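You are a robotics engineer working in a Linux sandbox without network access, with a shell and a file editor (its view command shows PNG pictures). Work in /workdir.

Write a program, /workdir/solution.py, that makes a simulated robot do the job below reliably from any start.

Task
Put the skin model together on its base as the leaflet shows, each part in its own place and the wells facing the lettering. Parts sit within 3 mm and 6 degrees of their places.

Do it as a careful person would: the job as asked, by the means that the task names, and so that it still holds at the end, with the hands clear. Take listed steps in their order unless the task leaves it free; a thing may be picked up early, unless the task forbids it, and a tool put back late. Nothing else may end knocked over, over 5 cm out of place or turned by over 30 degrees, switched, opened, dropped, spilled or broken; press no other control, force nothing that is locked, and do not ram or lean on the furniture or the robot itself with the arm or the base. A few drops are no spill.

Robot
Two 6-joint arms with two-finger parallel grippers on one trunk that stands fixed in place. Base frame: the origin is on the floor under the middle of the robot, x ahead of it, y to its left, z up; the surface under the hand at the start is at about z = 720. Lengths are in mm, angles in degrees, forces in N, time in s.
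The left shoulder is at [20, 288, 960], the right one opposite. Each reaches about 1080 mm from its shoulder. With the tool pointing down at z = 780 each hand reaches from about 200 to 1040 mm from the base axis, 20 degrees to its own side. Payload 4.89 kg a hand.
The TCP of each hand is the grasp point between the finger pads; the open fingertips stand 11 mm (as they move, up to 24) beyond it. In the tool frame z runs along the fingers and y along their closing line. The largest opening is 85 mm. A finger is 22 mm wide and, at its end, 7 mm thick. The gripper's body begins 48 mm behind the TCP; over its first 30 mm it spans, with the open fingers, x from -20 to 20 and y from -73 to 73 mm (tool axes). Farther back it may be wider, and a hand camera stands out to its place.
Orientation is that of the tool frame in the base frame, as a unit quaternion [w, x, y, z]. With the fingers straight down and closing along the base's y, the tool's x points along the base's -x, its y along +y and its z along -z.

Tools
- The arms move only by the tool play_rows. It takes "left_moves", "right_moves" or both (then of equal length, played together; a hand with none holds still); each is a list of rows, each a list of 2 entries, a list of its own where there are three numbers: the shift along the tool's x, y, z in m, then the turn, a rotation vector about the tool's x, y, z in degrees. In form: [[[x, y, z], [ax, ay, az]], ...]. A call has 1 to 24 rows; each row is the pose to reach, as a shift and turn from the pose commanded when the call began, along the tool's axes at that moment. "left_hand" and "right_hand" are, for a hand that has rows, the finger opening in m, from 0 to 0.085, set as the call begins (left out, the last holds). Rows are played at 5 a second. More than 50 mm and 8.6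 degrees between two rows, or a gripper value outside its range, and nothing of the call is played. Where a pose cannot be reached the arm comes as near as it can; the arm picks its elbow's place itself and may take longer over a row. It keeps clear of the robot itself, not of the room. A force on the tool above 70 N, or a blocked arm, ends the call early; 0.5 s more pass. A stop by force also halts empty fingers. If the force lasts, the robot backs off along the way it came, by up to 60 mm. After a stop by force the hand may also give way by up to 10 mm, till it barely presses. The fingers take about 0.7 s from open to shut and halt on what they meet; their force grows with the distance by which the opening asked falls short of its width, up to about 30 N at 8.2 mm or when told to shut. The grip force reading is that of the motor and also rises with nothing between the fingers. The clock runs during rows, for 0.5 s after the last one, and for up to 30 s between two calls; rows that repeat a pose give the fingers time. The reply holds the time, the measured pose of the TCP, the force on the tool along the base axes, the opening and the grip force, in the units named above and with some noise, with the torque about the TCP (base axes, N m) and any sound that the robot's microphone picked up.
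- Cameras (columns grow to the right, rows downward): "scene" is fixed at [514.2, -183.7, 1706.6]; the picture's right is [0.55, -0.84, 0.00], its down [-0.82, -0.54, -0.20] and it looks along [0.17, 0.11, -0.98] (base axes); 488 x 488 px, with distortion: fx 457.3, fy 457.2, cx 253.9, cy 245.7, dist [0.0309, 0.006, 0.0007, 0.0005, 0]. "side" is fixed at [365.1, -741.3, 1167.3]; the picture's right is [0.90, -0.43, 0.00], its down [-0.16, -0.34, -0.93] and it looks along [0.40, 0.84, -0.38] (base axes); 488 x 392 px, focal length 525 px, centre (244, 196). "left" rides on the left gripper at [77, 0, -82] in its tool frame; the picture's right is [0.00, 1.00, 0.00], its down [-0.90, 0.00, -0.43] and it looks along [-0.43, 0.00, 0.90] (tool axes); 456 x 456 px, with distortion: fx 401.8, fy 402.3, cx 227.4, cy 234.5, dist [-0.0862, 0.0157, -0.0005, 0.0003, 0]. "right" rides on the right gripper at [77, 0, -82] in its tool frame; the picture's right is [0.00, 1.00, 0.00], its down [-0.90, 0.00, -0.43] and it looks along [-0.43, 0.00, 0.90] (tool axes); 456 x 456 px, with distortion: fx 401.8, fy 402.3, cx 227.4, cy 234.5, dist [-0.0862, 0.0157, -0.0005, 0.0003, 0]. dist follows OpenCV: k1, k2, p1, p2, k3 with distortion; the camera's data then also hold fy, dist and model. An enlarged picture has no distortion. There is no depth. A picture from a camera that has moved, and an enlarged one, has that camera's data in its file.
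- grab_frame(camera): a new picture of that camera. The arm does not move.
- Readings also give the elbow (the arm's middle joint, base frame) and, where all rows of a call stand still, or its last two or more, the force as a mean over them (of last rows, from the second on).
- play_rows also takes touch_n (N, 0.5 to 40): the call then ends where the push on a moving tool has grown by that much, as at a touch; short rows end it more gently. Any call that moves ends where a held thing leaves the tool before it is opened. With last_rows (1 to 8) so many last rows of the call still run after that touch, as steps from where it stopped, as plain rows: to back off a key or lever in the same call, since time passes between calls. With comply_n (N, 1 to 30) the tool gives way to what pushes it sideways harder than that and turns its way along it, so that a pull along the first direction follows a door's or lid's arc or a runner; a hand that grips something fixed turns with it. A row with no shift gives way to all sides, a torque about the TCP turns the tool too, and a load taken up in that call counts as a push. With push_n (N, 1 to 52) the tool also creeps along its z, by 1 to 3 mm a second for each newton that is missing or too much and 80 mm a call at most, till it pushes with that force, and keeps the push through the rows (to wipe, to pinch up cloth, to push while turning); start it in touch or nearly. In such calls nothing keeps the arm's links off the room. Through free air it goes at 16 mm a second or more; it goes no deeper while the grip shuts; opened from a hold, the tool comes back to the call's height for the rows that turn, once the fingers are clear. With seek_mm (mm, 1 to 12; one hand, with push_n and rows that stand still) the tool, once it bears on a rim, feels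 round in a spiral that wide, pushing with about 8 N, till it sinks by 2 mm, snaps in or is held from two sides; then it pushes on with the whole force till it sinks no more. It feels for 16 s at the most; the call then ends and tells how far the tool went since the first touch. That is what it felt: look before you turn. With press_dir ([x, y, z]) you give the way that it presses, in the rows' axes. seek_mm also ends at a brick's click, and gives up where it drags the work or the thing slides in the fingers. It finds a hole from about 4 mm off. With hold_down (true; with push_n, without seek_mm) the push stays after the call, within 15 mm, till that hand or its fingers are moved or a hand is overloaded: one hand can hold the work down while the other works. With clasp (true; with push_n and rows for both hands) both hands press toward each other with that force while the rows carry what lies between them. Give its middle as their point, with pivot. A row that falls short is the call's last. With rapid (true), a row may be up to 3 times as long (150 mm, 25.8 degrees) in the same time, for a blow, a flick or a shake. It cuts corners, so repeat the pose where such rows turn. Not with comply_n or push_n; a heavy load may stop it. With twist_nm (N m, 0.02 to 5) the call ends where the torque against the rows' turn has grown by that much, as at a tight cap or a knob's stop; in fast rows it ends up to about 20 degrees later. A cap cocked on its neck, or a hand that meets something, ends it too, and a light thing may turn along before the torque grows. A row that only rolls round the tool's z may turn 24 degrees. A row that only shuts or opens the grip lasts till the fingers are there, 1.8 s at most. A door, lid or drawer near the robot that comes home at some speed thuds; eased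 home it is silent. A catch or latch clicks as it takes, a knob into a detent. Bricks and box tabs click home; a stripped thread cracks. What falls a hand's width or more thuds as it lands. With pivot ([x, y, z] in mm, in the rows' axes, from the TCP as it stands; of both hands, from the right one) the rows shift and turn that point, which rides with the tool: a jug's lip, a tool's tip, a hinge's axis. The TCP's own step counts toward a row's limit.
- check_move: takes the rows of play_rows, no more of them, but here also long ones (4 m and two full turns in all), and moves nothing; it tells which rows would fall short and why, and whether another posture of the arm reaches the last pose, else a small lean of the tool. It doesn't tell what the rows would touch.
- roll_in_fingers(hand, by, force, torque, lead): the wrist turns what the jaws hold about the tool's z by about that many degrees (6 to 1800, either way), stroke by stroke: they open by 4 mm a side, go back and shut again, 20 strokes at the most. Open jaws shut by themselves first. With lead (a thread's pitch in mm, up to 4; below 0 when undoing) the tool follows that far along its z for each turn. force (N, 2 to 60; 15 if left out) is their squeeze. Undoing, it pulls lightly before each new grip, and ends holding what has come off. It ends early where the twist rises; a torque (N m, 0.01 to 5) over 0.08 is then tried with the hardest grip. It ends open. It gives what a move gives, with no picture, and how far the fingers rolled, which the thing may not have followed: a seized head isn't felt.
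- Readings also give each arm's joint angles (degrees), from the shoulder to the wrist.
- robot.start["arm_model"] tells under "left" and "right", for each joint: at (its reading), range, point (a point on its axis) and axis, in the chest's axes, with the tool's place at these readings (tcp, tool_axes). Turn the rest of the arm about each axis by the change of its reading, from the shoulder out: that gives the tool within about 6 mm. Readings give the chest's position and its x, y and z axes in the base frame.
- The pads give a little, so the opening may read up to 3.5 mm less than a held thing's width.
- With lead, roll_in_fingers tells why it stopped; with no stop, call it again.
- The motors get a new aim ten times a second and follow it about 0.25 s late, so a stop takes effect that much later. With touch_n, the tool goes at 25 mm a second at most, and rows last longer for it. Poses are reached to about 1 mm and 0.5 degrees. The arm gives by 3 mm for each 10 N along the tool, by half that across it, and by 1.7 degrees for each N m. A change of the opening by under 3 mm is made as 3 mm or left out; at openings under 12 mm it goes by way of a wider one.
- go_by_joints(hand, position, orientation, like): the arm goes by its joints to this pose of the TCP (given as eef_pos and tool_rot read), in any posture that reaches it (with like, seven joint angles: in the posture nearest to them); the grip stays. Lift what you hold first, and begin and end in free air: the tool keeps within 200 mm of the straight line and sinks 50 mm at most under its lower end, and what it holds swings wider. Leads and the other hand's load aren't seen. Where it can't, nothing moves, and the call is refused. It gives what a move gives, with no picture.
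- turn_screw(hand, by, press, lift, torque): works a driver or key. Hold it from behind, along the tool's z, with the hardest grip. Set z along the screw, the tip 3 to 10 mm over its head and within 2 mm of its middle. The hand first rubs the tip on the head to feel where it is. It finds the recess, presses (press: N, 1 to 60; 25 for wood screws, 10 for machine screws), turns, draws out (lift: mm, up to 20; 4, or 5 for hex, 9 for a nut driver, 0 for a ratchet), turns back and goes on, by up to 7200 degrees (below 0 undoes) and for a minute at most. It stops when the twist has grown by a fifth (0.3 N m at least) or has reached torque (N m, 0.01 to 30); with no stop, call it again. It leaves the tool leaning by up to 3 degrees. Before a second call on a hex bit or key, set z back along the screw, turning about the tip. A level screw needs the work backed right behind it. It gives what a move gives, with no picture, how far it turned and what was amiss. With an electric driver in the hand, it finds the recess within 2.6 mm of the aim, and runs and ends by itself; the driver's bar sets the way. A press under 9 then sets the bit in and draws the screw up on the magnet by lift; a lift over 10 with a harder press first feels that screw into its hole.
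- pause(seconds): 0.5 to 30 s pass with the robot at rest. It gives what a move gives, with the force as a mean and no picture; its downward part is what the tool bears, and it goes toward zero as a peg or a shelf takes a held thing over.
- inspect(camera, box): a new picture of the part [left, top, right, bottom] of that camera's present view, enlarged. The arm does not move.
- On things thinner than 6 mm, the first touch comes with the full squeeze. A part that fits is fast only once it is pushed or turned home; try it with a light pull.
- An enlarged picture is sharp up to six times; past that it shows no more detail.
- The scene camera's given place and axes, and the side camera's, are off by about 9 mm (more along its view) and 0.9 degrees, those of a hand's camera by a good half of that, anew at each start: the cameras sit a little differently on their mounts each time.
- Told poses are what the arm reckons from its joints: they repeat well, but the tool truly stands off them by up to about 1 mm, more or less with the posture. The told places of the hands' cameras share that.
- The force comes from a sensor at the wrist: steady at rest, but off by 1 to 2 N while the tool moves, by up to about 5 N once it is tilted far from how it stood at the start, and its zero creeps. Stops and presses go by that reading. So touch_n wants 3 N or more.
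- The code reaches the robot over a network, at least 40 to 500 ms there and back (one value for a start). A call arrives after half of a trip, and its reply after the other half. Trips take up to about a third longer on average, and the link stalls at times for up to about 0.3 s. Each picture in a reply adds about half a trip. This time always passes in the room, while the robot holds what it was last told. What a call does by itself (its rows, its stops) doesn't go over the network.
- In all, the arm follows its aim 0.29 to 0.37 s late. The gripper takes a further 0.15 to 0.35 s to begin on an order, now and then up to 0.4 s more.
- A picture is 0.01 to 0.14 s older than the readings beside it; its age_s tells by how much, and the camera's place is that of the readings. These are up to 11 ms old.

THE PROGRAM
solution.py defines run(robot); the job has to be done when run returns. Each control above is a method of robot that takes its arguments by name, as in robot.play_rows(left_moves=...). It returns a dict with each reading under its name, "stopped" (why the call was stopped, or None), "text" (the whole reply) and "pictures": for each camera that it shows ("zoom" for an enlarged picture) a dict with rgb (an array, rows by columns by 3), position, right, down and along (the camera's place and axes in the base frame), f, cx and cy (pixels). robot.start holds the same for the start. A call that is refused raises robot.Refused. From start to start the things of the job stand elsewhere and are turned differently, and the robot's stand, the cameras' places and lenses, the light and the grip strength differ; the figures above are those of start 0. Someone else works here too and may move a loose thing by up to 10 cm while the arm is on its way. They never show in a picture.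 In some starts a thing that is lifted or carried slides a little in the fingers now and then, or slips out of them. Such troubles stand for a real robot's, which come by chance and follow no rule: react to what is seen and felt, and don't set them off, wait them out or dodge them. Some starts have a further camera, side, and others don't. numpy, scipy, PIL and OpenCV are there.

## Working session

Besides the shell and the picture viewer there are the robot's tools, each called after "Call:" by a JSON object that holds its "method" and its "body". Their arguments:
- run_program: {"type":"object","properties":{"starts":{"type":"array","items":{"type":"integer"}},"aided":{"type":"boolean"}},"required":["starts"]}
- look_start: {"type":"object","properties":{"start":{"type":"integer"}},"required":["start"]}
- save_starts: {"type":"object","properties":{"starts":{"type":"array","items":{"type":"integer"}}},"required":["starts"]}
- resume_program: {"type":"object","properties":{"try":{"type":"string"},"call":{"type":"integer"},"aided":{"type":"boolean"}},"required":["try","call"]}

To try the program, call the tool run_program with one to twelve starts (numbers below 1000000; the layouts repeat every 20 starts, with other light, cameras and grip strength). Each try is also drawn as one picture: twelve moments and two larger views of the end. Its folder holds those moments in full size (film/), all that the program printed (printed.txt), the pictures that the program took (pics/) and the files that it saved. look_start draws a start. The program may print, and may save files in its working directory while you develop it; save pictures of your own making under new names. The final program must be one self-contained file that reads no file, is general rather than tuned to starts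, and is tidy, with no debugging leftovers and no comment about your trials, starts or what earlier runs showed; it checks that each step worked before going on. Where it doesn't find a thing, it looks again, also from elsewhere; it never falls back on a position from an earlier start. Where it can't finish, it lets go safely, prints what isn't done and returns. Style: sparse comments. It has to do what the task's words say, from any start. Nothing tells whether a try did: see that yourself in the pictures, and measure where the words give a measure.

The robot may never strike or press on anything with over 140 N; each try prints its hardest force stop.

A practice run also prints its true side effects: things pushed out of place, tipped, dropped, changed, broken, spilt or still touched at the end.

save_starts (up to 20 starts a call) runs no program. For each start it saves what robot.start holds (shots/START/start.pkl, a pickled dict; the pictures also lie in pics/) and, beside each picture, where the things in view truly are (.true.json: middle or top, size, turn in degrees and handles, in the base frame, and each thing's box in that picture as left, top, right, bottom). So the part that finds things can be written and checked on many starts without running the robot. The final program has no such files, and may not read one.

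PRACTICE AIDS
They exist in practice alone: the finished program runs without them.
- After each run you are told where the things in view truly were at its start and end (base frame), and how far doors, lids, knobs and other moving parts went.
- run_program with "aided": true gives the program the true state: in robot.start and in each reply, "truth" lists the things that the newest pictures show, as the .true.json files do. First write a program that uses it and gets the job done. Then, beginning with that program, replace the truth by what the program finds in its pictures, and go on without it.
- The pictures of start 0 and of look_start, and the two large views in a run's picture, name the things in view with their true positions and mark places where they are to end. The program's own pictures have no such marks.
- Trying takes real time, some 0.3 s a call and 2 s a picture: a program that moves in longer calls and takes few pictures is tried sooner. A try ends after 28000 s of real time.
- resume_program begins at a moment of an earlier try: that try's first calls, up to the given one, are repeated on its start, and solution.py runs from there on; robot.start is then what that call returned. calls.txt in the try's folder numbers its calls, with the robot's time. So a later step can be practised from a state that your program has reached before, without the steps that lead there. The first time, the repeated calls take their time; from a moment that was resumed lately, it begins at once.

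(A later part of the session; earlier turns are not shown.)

```bash
cd /workdir && cat lib0.py && cat tab.py && python3 tab.py | head -80 && cat m.py && ls runs runs/006_start0 | head -80
```

```text
import numpy as np, cv2, pickle
from scipy.spatial.transform import Rotation as Rot
def R_of(q): return Rot.from_quat([q[1],q[2],q[3],q[0]]).as_matrix()
DOWN=np.diag([-1.,1,-1])
def Rz(a): return Rot.from_euler('z',a,degrees=True).as_matrix()
def Ry(a): return Rot.from_euler('y',a,degrees=True).as_matrix()
def Rx(a): return Rot.from_euler('x',a,degrees=True).as_matrix()
class B:
    def __init__(s,robot):
        s.r=robot; s.last=robot.start; s.n=0
    def pose(s,h): return np.array(s.last[h+'_eef_pos']),R_of(s.last[h+'_tool_rot'])
    def go(s,h,p,R,w=None,step=40,**kw):
        for it in range(6):
            p0,R0=s.pose(h)
            d=R0.T@(np.array(p,float)-p0); rv=Rot.from_matrix(R0.T@R).as_rotvec(degrees=True)
            n=int(max(1,np.ceil(np.linalg.norm(d)/step),np.ceil(np.linalg.norm(rv)/8)))
            rows=[[list(d*k/n/1000),list(rv*k/n)] for k in range(1,min(n,22)+1)]
            rows+=[rows[-1]]*2
            a={h+'_moves':rows}
            if w is not None: a[h+'_hand']=w/1000
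            s.last=s.r.play_rows(**a,**kw)
            if n<=22 or s.last['stopped']: break
        print('go',h,np.round(p,1),'->',s.last[h+'_eef_pos'],s.last[h+'_tool_rot'],s.last[h+'_wrist_force'],s.last[h+'_width'],s.last['stopped'],s.last['t'],list(s.last['pictures']))
        return s.last
    def save(s,name,rep):
        pickle.dump(dict(rep),open(name+'.pkl','wb'))
        for c,p in rep['pictures'].items():
            cv2.imwrite(f'{name}_{c}.png',p['rgb'][:,:,::-1])
    def shot(s,name,cam): 
        r=s.r.grab_frame(camera=cam); s.save(name,r); return r
    def zoom(s,name,cam,box):
        r=s.r.inspect(camera=cam,box=[int(b) for b in box]); s.save(name,r); return r
def proj(p,X):
    X=np.atleast_2d(X)-p['position']; c=X@np.array([p['right'],p['down'],p['along']]).T
    x,y=c[:,0]/c[:,2],c[:,1]/c[:,2]
    if 'dist' in p:
        k1,k2,p1,p2,k3=p['dist']; r=x*x+y*y; g=1+k1*r+k2*r*r+k3*r**3
        x,y=x*g+2*p1*x*y+p2*(r+2*x*x),y*g+p1*(r+2*y*y)+2*p2*x*y
    return np.c_[p['f']*x+p['cx'],p.get('fy',p['f'])*y+p['cy']]
def viewpose(target,yaw,tilt,dist):
    R=Rz(yaw)@Ry(-tilt)@DOWN
    cam=np.array(target,float)-dist*(R@np.array([-0.43,0,0.903]))
    return cam-R@np.array([77,0,-82.]),R
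def zoomat(b,name,cam,pic,X,half):
    u=proj(pic,X)[0]; H,W=pic['rgb'].shape[:2]
    u=np.clip(u,half,[W-half,H-half])
    return b.zoom(name,cam,[u[0]-half,u[1]-half,u[0]+half,u[1]+half])
class C(B):
    def __init__(s,robot):
        B.__init__(s,robot); s.cmd={h:s.pose(h) for h in('left','right')}
    def mv(s,h,p,Rn=None,w=None,step=40,tag='',**kw):
        P,R=s.cmd[h]
        if Rn is None: Rn=R
        d=R.T@(np.array(p,float)-P); rv=Rot.from_matrix(R.T@Rn).as_rotvec(degrees=True)
        n=int(max(1,np.ceil(np.linalg.norm(d)/step),np.ceil(np.linalg.norm(rv)/8)))
        rows=[[list(d*k/n/1000),list(rv*k/n)] for k in range(1,n+1)]
        if w is not None: kw[h+'_hand']=w/1000
        r=s.last=s.r.play_rows(**{h+'_moves':rows},**kw)
        s.cmd[h]=s.pose(h) if r['stopped'] else (np.array(p,float),Rn)
        print(tag,np.round(p,1),r[h+'_eef_pos'],r[h+'_wrist_force'],r[h+'_width'],r[h+'_finger_force'],r['t'],(r['stopped'] or '')[:100])
        return r
    def tr(s,*names):
        r=s.r.grab_frame(camera='side')
        print('   TRUTH',[(t['name'],t['centre'],t.get('yaw'),t.get('tilt')) for t in r['truth'] if any(n in t['name'] for n in names)])
import json,glob,pickle,sys
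names=['skin model base','fat layer','dermis layer','epidermis layer','model artery','model vein','hair follicle','sweat gland','nerve ending']
for s in range(20):
    th={}
    for f in glob.glob(f'shots/{s}/pics/*.true.json'):
        for t in json.load(open(f))['things']:
            th[(t['name'],tuple(t['centre']) if 'centre' in t else None)]=t
    d=pickle.load(open(f'shots/{s}/start.pkl','rb'))
    print('==',s,d['left_eef_pos'],d['right_eef_pos'],list(d['pictures']), d['pictures']['scene']['position'],d['pictures']['scene']['f'],d['pictures']['scene']['rgb'].shape,d['pictures']['left']['f'],d['pictures']['left']['rgb'].shape,d['pictures']['left']['position']-d['left_eef_pos'],d['pictures']['left']['along'])
    for n in names:
        for k,t in th.items():
            if k[0]==n: print('  ',n,t['centre'],t['size'],t['yaw'],t['tilt'],t['foot_top_z'],[x for x in t if x not in('name','centre','size','yaw','tilt','foot_top_z','box')])
    print('   other:',sorted(set(k[0] for k in th if k[0] not in names)))
== 0 [544.5, 133.0, 1049.7] [506.4, -317.3, 1064.0] ['scene', 'right', 'left', 'side'] [ 514.2 -183.7 1706.6] 457.3 (488, 488, 3) 401.8 (456, 456, 3) [-77.2  -1.3  82.6] [ 4.293e-01 -7.000e-04 -9.032e-01]
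   skin model base [705.0, -10.0, 776.0] [190.0, 110.0, 96.0] -90.0 0 [728.0, 824.0] []
   fat layer [870.0, 120.0, 741.0] [152.0, 56.0, 26.0] -90.0 0 [728.0, 754.0] []
   dermis layer [900.0, -180.0, 746.0] [152.0, 56.0, 36.0] -88.0 0 [728.0, 764.0] []
   epidermis layer [801.0, -10.0, 734.0] [152.0, 56.0, 13.0] -90.0 0 [728.0, 741.0] []
   model artery [750.0, 190.0, 742.0] [12.0, 84.0, 12.0] -90.0 0 [736.0, 748.0] []
   model vein [750.0, -210.0, 742.0] [12.0, 84.0, 12.0] -90.0 0 [736.0, 748.0] []
   hair follicle [660.0, 215.0, 762.0] [14.0, 14.0, 68.0] -90.0 0 [728.0, 796.0] []
   hair follicle [660.0, -235.0, 762.0] [14.0, 14.0, 68.0] -90.0 0 [728.0, 796.0] []
   sweat gland [663.0, -299.0, 743.0] [14.0, 14.0, 46.0] 109.0 0 [720.0, 766.0] []
   nerve ending [653.0, 270.0, 740.0] [14.0, 14.0, 40.0] -69.0 0 [720.0, 760.0] []
   other: ['orange toner plug', 'purple toner plug', 'red toner plug', 'yellow toner plug']
== 1 [545.1, 291.4, 982.1] [585.8, -258.6, 1046.2] ['scene', 'right', 'left', 'side'] [ 391.9  -31.1 1701.9] 581.3 (488, 488, 3) 401.8 (456, 456, 3) [-77.3  -1.   82.3] [ 0.4296  0.0011 -0.903 ]
   fat layer [858.0, 271.0, 741.0] [152.0, 56.0, 26.0] 84.0 0 [728.0, 754.0] []
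   dermis layer [870.0, -40.0, 746.0] [152.0, 56.0, 36.0] -90.0 0 [728.0, 764.0] []
   epidermis layer [801.0, 90.0, 734.0] [152.0, 56.0, 13.0] -90.0 0 [728.0, 741.0] []
   model artery [750.0, 290.0, 742.0] [12.0, 84.0, 12.0] -90.0 0 [736.0, 748.0] []
   model vein [750.0, -110.0, 742.0] [12.0, 84.0, 12.0] -90.0 0 [736.0, 748.0] []
   hair follicle [660.0, 315.0, 762.0] [14.0, 14.0, 68.0] -90.0 0 [728.0, 796.0] []
   hair follicle [660.0, -135.0, 762.0] [14.0, 14.0, 68.0] -90.0 0 [728.0, 796.0] []
   sweat gland [667.0, -64.0, 751.0] [14.0, 14.0, 46.0] 111.0 0 [728.0, 774.0] []
   nerve ending [657.0, 227.0, 748.0] [14.0, 14.0, 40.0] -111.0 0 [728.0, 768.0] []
   other: ['orange toner plug', 'purple toner plug', 'red toner plug', 'yellow toner plug']
== 2 [659.0, 252.7, 1074.8] [637.0, -374.7, 1062.5] ['scene', 'right', 'left', 'side'] [ 513.1  -34.4 1777.5] 592.2 (488, 488, 3) 401.8 (456, 456, 3) [-77.1  -0.8  82.4] [ 4.316e-01  5.000e-04 -9.021e-01]
   fat layer [880.0, 210.0, 741.0] [152.0, 56.0, 26.0] 83.0 0 [728.0, 754.0] []
   dermis layer [870.0, -90.0, 746.0] [152.0, 56.0, 36.0] -90.0 0 [728.0, 764.0] []
   epidermis layer [849.0, 77.0, 734.0] [152.0, 56.0, 13.0] 0.0 0 [728.0, 741.0] []
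   model artery [750.0, 240.0, 742.0] [12.0, 84.0, 12.0] -90.0 0 [736.0, 748.0] []
   model vein [750.0, -160.0, 742.0] [12.0, 84.0, 12.0] -90.0 0 [736.0, 748.0] []
   hair follicle [660.0, 265.0, 762.0] [14.0, 14.0, 68.0] -90.0 0 [728.0, 796.0] []
   hair follicle [660.0, -185.0, 762.0] [14.0, 14.0, 68.0] -90.0 0 [728.0, 796.0] []
   sweat gland [655.0, -246.0, 743.0] [14.0, 14.0, 46.0] 49.0 0 [720.0, 766.0] []
   nerve ending [577.0, 160.0, 740.0] [14.0, 14.0, 40.0] -25.0 0 [720.0, 760.0] []
   other: ['blue toner plug', 'orange toner plug', 'purple toner plug', 'red toner plug']
== 3 [548.3, 117.5, 1049.3] [542.9, -259.5, 1014.3] ['scene', 'right', 'left', 'side'] [ 554.4  113.3 1691.2] 496.4 (488, 488, 3) 401.8 (456, 456, 3) [-77.5  -0.9  82.5] [ 4.317e-01 -1.000e-04 -9.020e-01]
   skin model base [705.0, -10.0, 776.0] [190.0, 110.0, 96.0] -90.0 0 [728.0, 824.0] []
   fat layer [870.0, 120.0, 741.0] [152.0, 56.0, 26.0] -90.0 0 [728.0, 754.0] []
   dermis layer [874.0, -180.0, 746.0] [152.0, 56.0, 36.0] -92.0 0 [728.0, 764.0] []
   epidermis layer [801.0, -10.0, 734.0] [152.0, 56.0, 13.0] -90.0 0 [728.0, 741.0] []
   model artery [750.0, 190.0, 742.0] [12.0, 84.0, 12.0] -90.0 0 [736.0, 748.0] []
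   model vein [750.0, -210.0, 742.0] [12.0, 84.0, 12.0] -90.0 0 [736.0, 748.0] []
   hair follicle [660.0, 215.0, 762.0] [14.0, 14.0, 68.0] -90.0 0 [728.0, 796.0] []
   hair follicle [660.0, -235.0, 762.0] [14.0, 14.0, 68.0] -90.0 0 [728.0, 796.0] []
   sweat gland [666.0, -161.0, 751.0] [14.0, 14.0, 46.0] -122.0 0 [728.0, 774.0] []
   nerve ending [606.0, 288.0, 740.0] [14.0, 14.0, 40.0] -168.0 0 [720.0, 760.0] []
   other: ['orange toner plug', 'purple toner plug', 'red toner plug', 'yellow toner plug']
== 4 [545.0, 130.5, 1007.2] [587.1, -254.5, 1033.7] ['scene', 'right', 'left', 'side'] [ 511.9  172.3 1671.5] 451.2 (488, 488, 3) 401.8 (456, 456, 3) [-77.2  -1.   82.4] [ 0.4301 -0.0011 -0.9027]
   skin model base [705.0, 40.0, 776.0] [190.0, 110.0, 96.0] -90.0 0 [728.0, 824.0] []
   fat layer [870.0, 170.0, 741.0] [152.0, 56.0, 26.0] -90.0 0 [728.0, 754.0] []
   dermis layer [870.0, -90.0, 746.0] [152.0, 56.0, 36.0] -90.0 0 [728.0, 764.0] []
   epidermis layer [801.0, 40.0, 734.0] [152.0, 56.0, 13.0] -90.0 0 [728.0, 741.0] []
   model artery [750.0, 240.0, 742.0] [12.0, 84.0, 12.0] -90.0 0 [736.0, 748.0] []
   model vein [750.0, -160.0, 742.0] [12.0, 84.0, 12.0] -90.0 0 [736.0, 748.0] []
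   hair follicle [660.0, 265.0, 762.0] [14.0, 14.0, 68.0] -90.0 0 [728.0, 796.0] []
   hair follicle [660.0, -185.0, 762.0] [14.0, 14.0, 68.0] -90.0 0 [728.0, 796.0] []
   sweat gland [692.0, -243.0, 743.0] [14.0, 14.0, 46.0] 42.0 0 [720.0, 766.0] []
   nerve ending [583.0, 248.0, 740.0] [14.0, 14.0, 40.0] 86.0 0 [720.0, 760.0] []
   other: ['orange toner plug', 'purple toner plug', 'red toner plug', 'yellow toner plug']
== 5 [724.6, 317.8, 983.0] [671.0, -327.5, 1015.0] ['scene', 'right', 'left', 'side'] [ 419.2 -130.1 1653.3] 479.9 (488, 488, 3) 401.8 (456, 456, 3) [-77.2  -1.1  82.3] [ 4.315e-01 -1.000e-04 -9.021e-01]
   fat layer [870.0, 170.0, 741.0] [152.0, 56.0, 26.0] -90.0 0 [728.0, 754.0] []
   dermis layer [895.0, -99.0, 746.0] [152.0, 56.0, 36.0] -84.0 0 [728.0, 764.0] []
   epidermis layer [801.0, 40.0, 734.0] [152.0, 56.0, 13.0] -90.0 0 [728.0, 741.0] []
   model artery [750.0, 240.0, 742.0] [12.0, 84.0, 12.0] -90.0 0 [736.0, 748.0] []
   model vein [750.0, -160.0, 742.0] [12.0, 84.0, 12.0] -90.0 0 [736.0, 748.0] []
   hair follicle [660.0, 265.0, 762.0] [14.0, 14.0, 68.0] -90.0 0 [728.0, 796.0] []
   hair follicle [660.0, -185.0, 762.0] [14.0, 14.0, 68.0] -90.0 0 [728.0, 796.0] []
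   sweat gland [694.0, -126.0, 751.0] [14.0, 14.0, 46.0] 119.0 0 [728.0, 774.0] []
   nerve ending [620.0, 190.0, 748.0] [14.0, 14.0, 40.0] -56.0 0 [728.0, 768.0] []
   other: ['purple face towel', 'purple toner plug', 'red toner plug', 'yellow toner plug']
== 6 [686.0, 206.9, 1017.4] [708.6, -328.3, 994.2] ['scene', 'right', 'left', 'side'] [ 408.6 -133.2 1703.4] 546.7 (488, 488, 3) 401.8 (456, 456, 3) [-77.4  -1.   82.5] [ 0.4306  0.0011 -0.9026]
   fat layer [887.0, 190.0, 741.0] [152.0, 56.0, 26.0] 89.0 0 [728.0, 754.0] []
   dermis layer [887.0, -22.0, 746.0] [152.0, 56.0, 36.0] -94.0 0 [728.0, 764.0] []
   epidermis layer [801.0, 40.0, 734.0] [152.0, 56.0, 13.0] -90.0 0 [728.0, 741.0] []
   model artery [750.0, 240.0, 742.0] [12.0, 84.0, 12.0] -90.0 0 [736.0, 748.0] []
   model vein [750.0, -160.0, 742.0] [12.0, 84.0, 12.0] -90.0 0 [736.0, 748.0] []
   hair follicle [660.0, 265.0, 762.0] [14.0, 14.0, 68.0] -90.0 0 [728.0, 796.0] []
   hair follicle [660.0, -185.0, 762.0] [14.0, 14.0, 68.0] -90.0 0 [728.0, 796.0] []
   sweat gland [660.0, -135.0, 751.0] [14.0, 14.0, 46.0] -90.0 0 [728.0, 774.0] []
   nerve ending [583.0, 285.0, 740.0] [14.0, 14.0, 40.0] -47.0 0 [720.0, 760.0] []
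   other: ['orange toner plug', 'purple toner plug', 'red toner plug', 'yellow toner plug']
import sys,cv2,numpy as np
out=sys.argv[1]; cols=int(sys.argv[2]); sz=int(sys.argv[3]); ims=[]
for f in sys.argv[4:]:
    im=cv2.imread(f); s=sz/max(im.shape[:2]); im=cv2.resize(im,None,fx=s,fy=s,interpolation=cv2.INTER_CUBIC if s>1 else cv2.INTER_AREA)
    c=np.zeros((sz,sz,3),np.uint8); c[:im.shape[0],:im.shape[1]]=im[:sz,:sz]
    cv2.putText(c,f.split('/')[-1][:-4],(3,14),0,0.5,(0,0,255),1); ims.append(c)
while len(ims)%cols: ims.append(np.zeros_like(ims[0]))
cv2.imwrite(out,np.vstack([np.hstack(ims[i:i+cols]) for i in range(0,len(ims),cols)]))
runs:
002_start1
003_start0
006_start0
007_start0
008_start0

runs/006_start0:
base0.pkl
base0_zoom.png
base1.pkl
base1_zoom.png
base2.pkl
base2_zoom.png
base3.pkl
base3_zoom.png
basefull.pkl
basefull_right.png
calls.txt
derm0.pkl
derm0_zoom.png
derm1.pkl
derm1_zoom.png
derm2.pkl
derm2_zoom.png
derm3.pkl
derm3_zoom.png
derm4.pkl
derm4_zoom.png
dermfull.pkl
dermfull_right.png
epi0.pkl
epi0_zoom.png
epi1.pkl
epi1_zoom.png
epi2.pkl
epi2_zoom.png
epi3.pkl
epi3_zoom.png
epi4.pkl
epi4_zoom.png
epi5.pkl
epi5_zoom.png
epifull.pkl
epifull_right.png
fat0.pkl
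fat0_zoom.png
fat1.pkl
fat1_zoom.png
fat2.pkl
fat2_zoom.png
fatfull.pkl
fatfull_right.png
film
film.png
g0.pkl
g0_zoom.png
g12.pkl
g12_zoom.png
g30.pkl
g30_zoom.png
g62.pkl
g62_zoom.png
g85.pkl
g85_zoom.png
gfull.pkl
gfull_side.png
gland0.pkl
gland0_zoom.png
gland1.pkl
gland1_zoom.png
gs.pkl
gs_zoom.png
hair0.pkl
hair0_zoom.png
hair1.pkl
hair1_zoom.png
nerve0.pkl
nerve0_zoom.png
nerve1.pklTraceback (most recent call last):
  File "/workdir/tab.py", line 9, in <module>
    print('==',s,d['left_eef_pos'],d['right_eef_pos'],list(d['pictures']), d['pictures']['scene']['position'],d['pictures']['scene']['f'],d['pictures']['scene']['rgb'].shape,d['pictures']['left']['f'],d['pictures']['left']['rgb'].shape,d['pictures']['left']['position']-d['left_eef_pos'],d['pictures']['left']['along'])
    ~~~~~^^^^^^^^^^^^^^^^^^^^^^^^^^^^^^^^^^^^^^^^^^^^^^^^^^^^^^^^^^^^^^^^^^^^^^^^^^^^^^^^^^^^^^^^^^^^^^^^^^^^^^^^^^^^^^^^^^^^^^^^^^^^^^^^^^^^^^^^^^^^^^^^^^^^^^^^^^^^^^^^^^^^^^^^^^^^^^^^^^^^^^^^^^^^^^^^^^^^^^^^^^^^^^^^^^^^^^^^^^^^^^^^^^^^^^^^^^^^^^^^^^^^^^^^^^^^^^^^^^^^^^^^^^^^^^^^^^^^^^^^^^^^^^^^^^^^^^^^^^^^^^^^^^^^^^
BrokenPipeError: [Errno 32] Broken pipe
```

```bash
cd /workdir && cat tab2.py; python3 tab2.py 2>&1 | head -50; cat solution.py; ls shots/0/pics; nproc
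```

```text
import json,glob,pickle,sys,cv2,numpy as np
names=['skin model base','fat layer','dermis layer','epidermis layer','model artery','model vein','hair follicle','sweat gland','nerve ending']
def load(s):
    th=set()
    for f in glob.glob(f'shots/{s}/pics/*.true.json'):
        for t in json.load(open(f))['things']:
            if t['name'] in names[1:]: th.add((t['name'],tuple(t['centre']),t['yaw'],t['tilt']))
    return th
ims=[];hs=[]
for s in range(20,60):
    d=pickle.load(open(f'shots/{s}/start.pkl','rb'))
    P=d['pictures']
    print(s,load(s)-load(s%20),list(P),P['scene']['position'],P['scene']['f'],P['left']['f'],P['left']['cx'],P['left']['rgb'].shape,P['left'].get('dist'))
    im=cv2.resize(P['scene']['rgb'],(240,240),interpolation=cv2.INTER_AREA)[:,:,::-1].copy(); cv2.putText(im,str(s),(5,25),0,0.7,(0,0,255),2); ims.append(im)
    im=cv2.resize(P['right' if s%2 else 'left']['rgb'],(240,240),interpolation=cv2.INTER_AREA)[:,:,::-1].copy(); cv2.putText(im,str(s),(5,25),0,0.7,(0,0,255),2); hs.append(im)
cv2.imwrite('v/a.png',np.vstack([np.hstack(ims[i:i+8]) for i in range(0,40,8)]))
cv2.imwrite('v/b.png',np.vstack([np.hstack(hs[i:i+8]) for i in range(0,40,8)]))
20 set() ['scene', 'right', 'left', 'side'] [ 307.1 -135.2 2029.1] 671.8 401.8 227.4 (456, 456, 3) [-0.0862  0.0157 -0.0005  0.0003  0.    ]
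21 set() ['scene', 'right', 'left', 'side'] [ 426.8  123.6 1709. ] 643.9 401.8 227.4 (456, 456, 3) [-0.0862  0.0157 -0.0005  0.0003  0.    ]
22 set() ['scene', 'right', 'left', 'side'] [ 398.6   47.1 1706.3] 510.1 401.8 227.4 (456, 456, 3) [-0.0862  0.0157 -0.0005  0.0003  0.    ]
23 set() ['scene', 'right', 'left', 'side'] [ 511.2 -145.6 1680.8] 524.7 401.8 227.4 (456, 456, 3) [-0.0862  0.0157 -0.0005  0.0003  0.    ]
24 set() ['scene', 'right', 'left', 'side'] [ 513.3  160.  1675.1] 451.5 401.8 227.4 (456, 456, 3) [-0.0862  0.0157 -0.0005  0.0003  0.    ]
25 set() ['scene', 'right', 'left', 'side'] [ 410.4 -215.  2021.6] 671.8 401.8 227.4 (456, 456, 3) [-0.0862  0.0157 -0.0005  0.0003  0.    ]
26 set() ['scene', 'right', 'left', 'side'] [ 518.9 -114.7 1727. ] 515.1 401.8 227.4 (456, 456, 3) [-0.0862  0.0157 -0.0005  0.0003  0.    ]
27 set() ['scene', 'right', 'left', 'side'] [ 377.   -83.2 1663.2] 497.9 401.8 227.4 (456, 456, 3) [-0.0862  0.0157 -0.0005  0.0003  0.    ]
28 set() ['scene', 'right', 'left', 'side'] [ 523.6 -134.4 1733.9] 483.3 401.8 227.4 (456, 456, 3) [-0.0862  0.0157 -0.0005  0.0003  0.    ]
29 set() ['scene', 'right', 'left', 'side'] [ 519.1  170.2 1675.8] 454.9 401.8 227.4 (456, 456, 3) [-0.0862  0.0157 -0.0005  0.0003  0.    ]
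30 set() ['scene', 'right', 'left', 'side'] [ 749.    44.7 1752.8] 503.0 401.8 227.4 (456, 456, 3) [-0.0862  0.0157 -0.0005  0.0003  0.    ]
31 set() ['scene', 'right', 'left', 'side'] [ 536.7   33.5 1721. ] 593.3 401.8 227.4 (456, 456, 3) [-0.0862  0.0157 -0.0005  0.0003  0.    ]
32 set() ['scene', 'right', 'left', 'side'] [ 562.6  101.4 1696.3] 483.8 401.8 227.4 (456, 456, 3) [-0.0862  0.0157 -0.0005  0.0003  0.    ]
33 set() ['scene', 'right', 'left', 'side'] [ 536.4   48.9 1745.2] 559.8 401.8 227.4 (456, 456, 3) [-0.0862  0.0157 -0.0005  0.0003  0.    ]
34 set() ['scene', 'right', 'left', 'side'] [ 557.2  311.4 1669.5] 511.0 401.8 227.4 (456, 456, 3) [-0.0862  0.0157 -0.0005  0.0003  0.    ]
35 set() ['scene', 'right', 'left', 'side'] [ 393.8 -130.9 1733.4] 506.9 401.8 227.4 (456, 456, 3) [-0.0862  0.0157 -0.0005  0.0003  0.    ]
36 set() ['scene', 'right', 'left', 'side'] [ 543.   129.8 1735.9] 533.8 401.8 227.4 (456, 456, 3) [-0.0862  0.0157 -0.0005  0.0003  0.    ]
37 set() ['scene', 'right', 'left', 'side'] [ 556.9 -127.6 1712.8] 618.5 401.8 227.4 (456, 456, 3) [-0.0862  0.0157 -0.0005  0.0003  0.    ]
38 set() ['scene', 'right', 'left', 'side'] [ 428.3 -171.9 1667.7] 456.8 401.8 227.4 (456, 456, 3) [-0.0862  0.0157 -0.0005  0.0003  0.    ]
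39 set() ['scene', 'right', 'left', 'side'] [ 458.7 -155.5 1727.2] 539.3 401.8 227.4 (456, 456, 3) [-0.0862  0.0157 -0.0005  0.0003  0.    ]
40 set() ['scene', 'right', 'left', 'side'] [ 524.    32.2 1727.2] 462.3 401.8 227.4 (456, 456, 3) [-0.0862  0.0157 -0.0005  0.0003  0.    ]
41 set() ['scene', 'right', 'left', 'side'] [ 405.1  -90.5 1684.1] 563.5 401.8 227.4 (456, 456, 3) [-0.0862  0.0157 -0.0005  0.0003  0.    ]
42 set() ['scene', 'right', 'left', 'side'] [ 427.2  121.6 1705.8] 462.1 401.8 227.4 (456, 456, 3) [-0.0862  0.0157 -0.0005  0.0003  0.    ]
43 set() ['scene', 'right', 'left', 'side'] [ 360.3  -58.2 1650.3] 507.9 401.8 227.4 (456, 456, 3) [-0.0862  0.0157 -0.0005  0.0003  0.    ]
44 set() ['scene', 'right', 'left', 'side'] [ 734.4  -80.9 1727.6] 462.6 401.8 227.4 (456, 456, 3) [-0.0862  0.0157 -0.0005  0.0003  0.    ]
45 set() ['scene', 'right', 'left', 'side'] [ 530.5 -226.3 1687.9] 613.9 401.8 227.4 (456, 456, 3) [-0.0862  0.0157 -0.0005  0.0003  0.    ]
46 set() ['scene', 'right', 'left', 'side'] [ 550.6  -43.3 1702.8] 497.6 401.8 227.4 (456, 456, 3) [-0.0862  0.0157 -0.0005  0.0003  0.    ]
47 set() ['scene', 'right', 'left', 'side'] [ 535.5 -112.2 1744. ] 532.8 401.8 227.4 (456, 456, 3) [-0.0862  0.0157 -0.0005  0.0003  0.    ]
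48 set() ['scene', 'right', 'left', 'side'] [ 439.6 -193.5 1699.1] 510.0 401.8 227.4 (456, 456, 3) [-0.0862  0.0157 -0.0005  0.0003  0.    ]
49 set() ['scene', 'right', 'left', 'side'] [ 547.7   78.4 1697. ] 445.3 401.8 227.4 (456, 456, 3) [-0.0862  0.0157 -0.0005  0.0003  0.    ]
50 set() ['scene', 'right', 'left', 'side'] [ 765.3   93.  1722.2] 493.2 401.8 227.4 (456, 456, 3) [-0.0862  0.0157 -0.0005  0.0003  0.    ]
51 set() ['scene', 'right', 'left', 'side'] [ 382.9  -36.4 1688.2] 481.2 401.8 227.4 (456, 456, 3) [-0.0862  0.0157 -0.0005  0.0003  0.    ]
52 set() ['scene', 'right', 'left', 'side'] [ 540.1  -69.2 1704.7] 487.6 401.8 227.4 (456, 456, 3) [-0.0862  0.0157 -0.0005  0.0003  0.    ]
53 set() ['scene', 'right', 'left', 'side'] [ 508.2  282.2 1678.1] 509.7 401.8 227.4 (456, 456, 3) [-0.0862  0.0157 -0.0005  0.0003  0.    ]
54 set() ['scene', 'right', 'left', 'side'] [ 477.8  114.3 1661.2] 559.4 401.8 227.4 (456, 456, 3) [-0.0862  0.0157 -0.0005  0.0003  0.    ]
55 set() ['scene', 'right', 'left', 'side'] [ 485.2   15.7 1701.7] 580.7 401.8 227.4 (456, 456, 3) [-0.0862  0.0157 -0.0005  0.0003  0.    ]
56 set() ['scene', 'right', 'left', 'side'] [ 525.5  -37.5 1762.4] 575.6 401.8 227.4 (456, 456, 3) [-0.0862  0.0157 -0.0005  0.0003  0.    ]
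57 set() ['scene', 'right', 'left', 'side'] [ 444.6 -244.5 1661.2] 615.8 401.8 227.4 (456, 456, 3) [-0.0862  0.0157 -0.0005  0.0003  0.    ]
58 set() ['scene', 'right', 'left', 'side'] [ 729.9  101.6 1736.6] 493.4 401.8 227.4 (456, 456, 3) [-0.0862  0.0157 -0.0005  0.0003  0.    ]
59 set() ['scene', 'right', 'left', 'side'] [ 254.3   33.5 1997.8] 671.8 401.8 227.4 (456, 456, 3) [-0.0862  0.0157 -0.0005  0.0003  0.    ]
import numpy as np, cv2, pickle
from scipy.spatial.transform import Rotation as Rot
def R_of(q): return Rot.from_quat([q[1],q[2],q[3],q[0]]).as_matrix()
DOWN=np.diag([-1.,1,-1])
def Rz(a): return Rot.from_euler('z',a,degrees=True).as_matrix()
def Ry(a): return Rot.from_euler('y',a,degrees=True).as_matrix()
def Rx(a): return Rot.from_euler('x',a,degrees=True).as_matrix()
class B:
    def __init__(s,robot):
        s.r=robot; s.last=robot.start; s.n=0
    def pose(s,h): return np.array(s.last[h+'_eef_pos']),R_of(s.last[h+'_tool_rot'])
    def go(s,h,p,R,w=None,step=40,**kw):
        for it in range(6):
            p0,R0=s.pose(h)
            d=R0.T@(np.array(p,float)-p0); rv=Rot.from_matrix(R0.T@R).as_rotvec(degrees=True)
            n=int(max(1,np.ceil(np.linalg.norm(d)/step),np.ceil(np.linalg.norm(rv)/8)))
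            rows=[[list(d*k/n/1000),list(rv*k/n)] for k in range(1,min(n,22)+1)]
            rows+=[rows[-1]]*2
            a={h+'_moves':rows}
            if w is not None: a[h+'_hand']=w/1000
            s.last=s.r.play_rows(**a,**kw)
            if n<=22 or s.last['stopped']: break
        print('go',h,np.round(p,1),'->',s.last[h+'_eef_pos'],s.last[h+'_tool_rot'],s.last[h+'_wrist_force'],s.last[h+'_width'],s.last['stopped'],s.last['t'],list(s.last['pictures']))
        return s.last
    def save(s,name,rep):
        pickle.dump(dict(rep),open(name+'.pkl','wb'))
        for c,p in rep['pictures'].items():
            cv2.imwrite(f'{name}_{c}.png',p['rgb'][:,:,::-1])
    def shot(s,name,cam): 
        r=s.r.grab_frame(camera=cam); s.save(name,r); return r
    def zoom(s,name,cam,box):
        r=s.r.inspect(camera=cam,box=[int(b) for b in box]); s.save(name,r); return r
def proj(p,X):
    X=np.atleast_2d(X)-p['position']; c=X@np.array([p['right'],p['down'],p['along']]).T
    x,y=c[:,0]/c[:,2],c[:,1]/c[:,2]
    if 'dist' in p:
        k1,k2,p1,p2,k3=p['dist']; r=x*x+y*y; g=1+k1*r+k2*r*r+k3*r**3
        x,y=x*g+2*p1*x*y+p2*(r+2*x*x),y*g+p1*(r+2*y*y)+2*p2*x*y
    return np.c_[p['f']*x+p['cx'],p.get('fy',p['f'])*y+p['cy']]
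def viewpose(target,yaw,tilt,dist):
    R=Rz(yaw)@Ry(-tilt)@DOWN
    cam=np.array(target,float)-dist*(R@np.array([-0.43,0,0.903]))
    return cam-R@np.array([77,0,-82.]),R
def zoomat(b,name,cam,pic,X,half):
    u=proj(pic,X)[0]; H,W=pic['rgb'].shape[:2]
    u=np.clip(u,half,[W-half,H-half])
    return b.zoom(name,cam,[u[0]-half,u[1]-half,u[0]+half,u[1]+half])
class C(B):
    def __init__(s,robot):
        B.__init__(s,robot); s.cmd={h:s.pose(h) for h in('left','right')}
    def mv(s,h,p,Rn=None,w=None,step=40,tag='',**kw):
        P,R=s.cmd[h]
        if Rn is None: Rn=R
        d=R.T@(np.array(p,float)-P); rv=Rot.from_matrix(R.T@Rn).as_rotvec(degrees=True)
        n=int(max(1,np.ceil(np.linalg.norm(d)/step),np.ceil(np.linalg.norm(rv)/8)))
        rows=[[list(d*k/n/1000),list(rv*k/n)] for k in range(1,n+1)]
        if w is not None: kw[h+'_hand']=w/1000
        r=s.last=s.r.play_rows(**{h+'_moves':rows},**kw)
        s.cmd[h]=s.pose(h) if r['stopped'] else (np.array(p,float),Rn)
        print(tag,np.round(p,1),r[h+'_eef_pos'],r[h+'_wrist_force'],r[h+'_width'],r[h+'_finger_force'],r['t'],(r['stopped'] or '')[:100])
        return r
    def tr(s,*names):
        r=s.r.grab_frame(camera='side')
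        print('   TRUTH',[(t['name'],t['centre'],t.get('yaw'),t.get('tilt')) for t in r['truth'] if any(n in t['name'] for n in names)])
def run(robot):
    b=C(robot); h='right'; side=robot.start['pictures']['side']
    b.mv('left',[330,520,950],DOWN)
    R=Rz(90)@DOWN
    # shut fingers in front of the base: gap from pad face to base face
    for gap in (8,9.5,11,12,13,15):
        b.mv(h,[649.6-gap,-10,780],R,0)
        b.mv(h,[649.6-gap,-10,753],R,step=1.5,touch_n=3,tag=f'GAP{gap}')
        b.mv(h,[649.6-gap,-10,780],R)
    b.mv(h,[675,-10,780],R); b.mv(h,[675,-10,765],R,step=1,touch_n=3,tag='BASETOP')
    b.mv(h,[675,-10,780],R); b.mv(h,[630,-10,780],R); b.mv(h,[630,-10,762],R); b.mv(h,[645,-10,762],R,step=1,touch_n=10,tag='PUSHBASE'); b.tr('base','board')
    b.mv(h,[630,-10,762],R); b.mv(h,[630,-10,880],R); b.mv(h,[801,-10,880],R); b.mv(h,[801,-10,770],R)
    b.mv(h,[801,-10,760],R,step=1,touch_n=3,tag='EPITOP')
    p=b.cmd[h][0]; b.mv(h,p+[0,0,-1.2]); b.mv(h,p+[0,-12,-1.2],step=2,tag='DRAG'); b.tr('epi')
    b.mv(h,p+[0,0,-1.2],step=2,tag='DRAG'); b.mv(h,[801,-10,790],R); b.tr('epi')
    b.mv(h,[804.5,-10,770],R,66)
    b.mv(h,[804.5,-10,748],R,step=1,touch_n=3,tag='INGAP')
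    zoomat(b,'gap','side',side,[770,-10,750],40); b.shot('gap','right')
    p=b.cmd[h][0]; b.mv(h,p+[8,0,0],step=1); b.tr('epi','base')
    b.mv(h,[809,-10,751],R,step=1,touch_n=4); b.mv(h,b.cmd[h][0],w=0); b.mv(h,[809,-10,870],R); b.shot('held','right'); b.tr('epi')
    b.mv(h,[705,-10,870],R);b.mv(h,[704.6,-10.3,852],R); b.shot('over','right'); b.zoom('overz','right',[0,0,456,456]); b.tr('epi')
    b.mv(h,[704.6,-10.3,840],R,step=1,touch_n=4); b.shot('in','right')
    b.mv(h,[704.6,-10.3,770],R,step=4,touch_n=6); b.tr('epi')
    b.mv(h,b.cmd[h][0],w=66); b.mv(h,[705,-10,880],R)
    b.mv(h,[662.6,-299.3,880],R,20);b.mv(h,[662.6,-299.3,800],R); b.shot('g0','right'); b.mv(h,[662.6,-299.3,772],R,step=4,touch_n=4); b.shot('g1','right')
    b.mv(h,b.cmd[h][0],w=0); b.mv(h,[662.6,-299.3,880],R); b.tr('gland'); b.mv(h,[682,4,868],R); b.shot('g2','right');  b.zoom('g2z','right',[150,200,306,356]); b.tr('gland')
    p,Rl=viewpose([682,4,820],-20,40,260); b.mv('left',p,Rl); b.shot('obs','left'); b.zoom('obsz','left',[150,150,306,306]); b.shot('obs','side')
000_left.json
000_left.png
000_left.true.json
000_right.json
000_right.png
000_right.true.json
000_scene.json
000_scene.png
000_scene.true.json
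000_side.json
000_side.png
000_side.true.json
2
```

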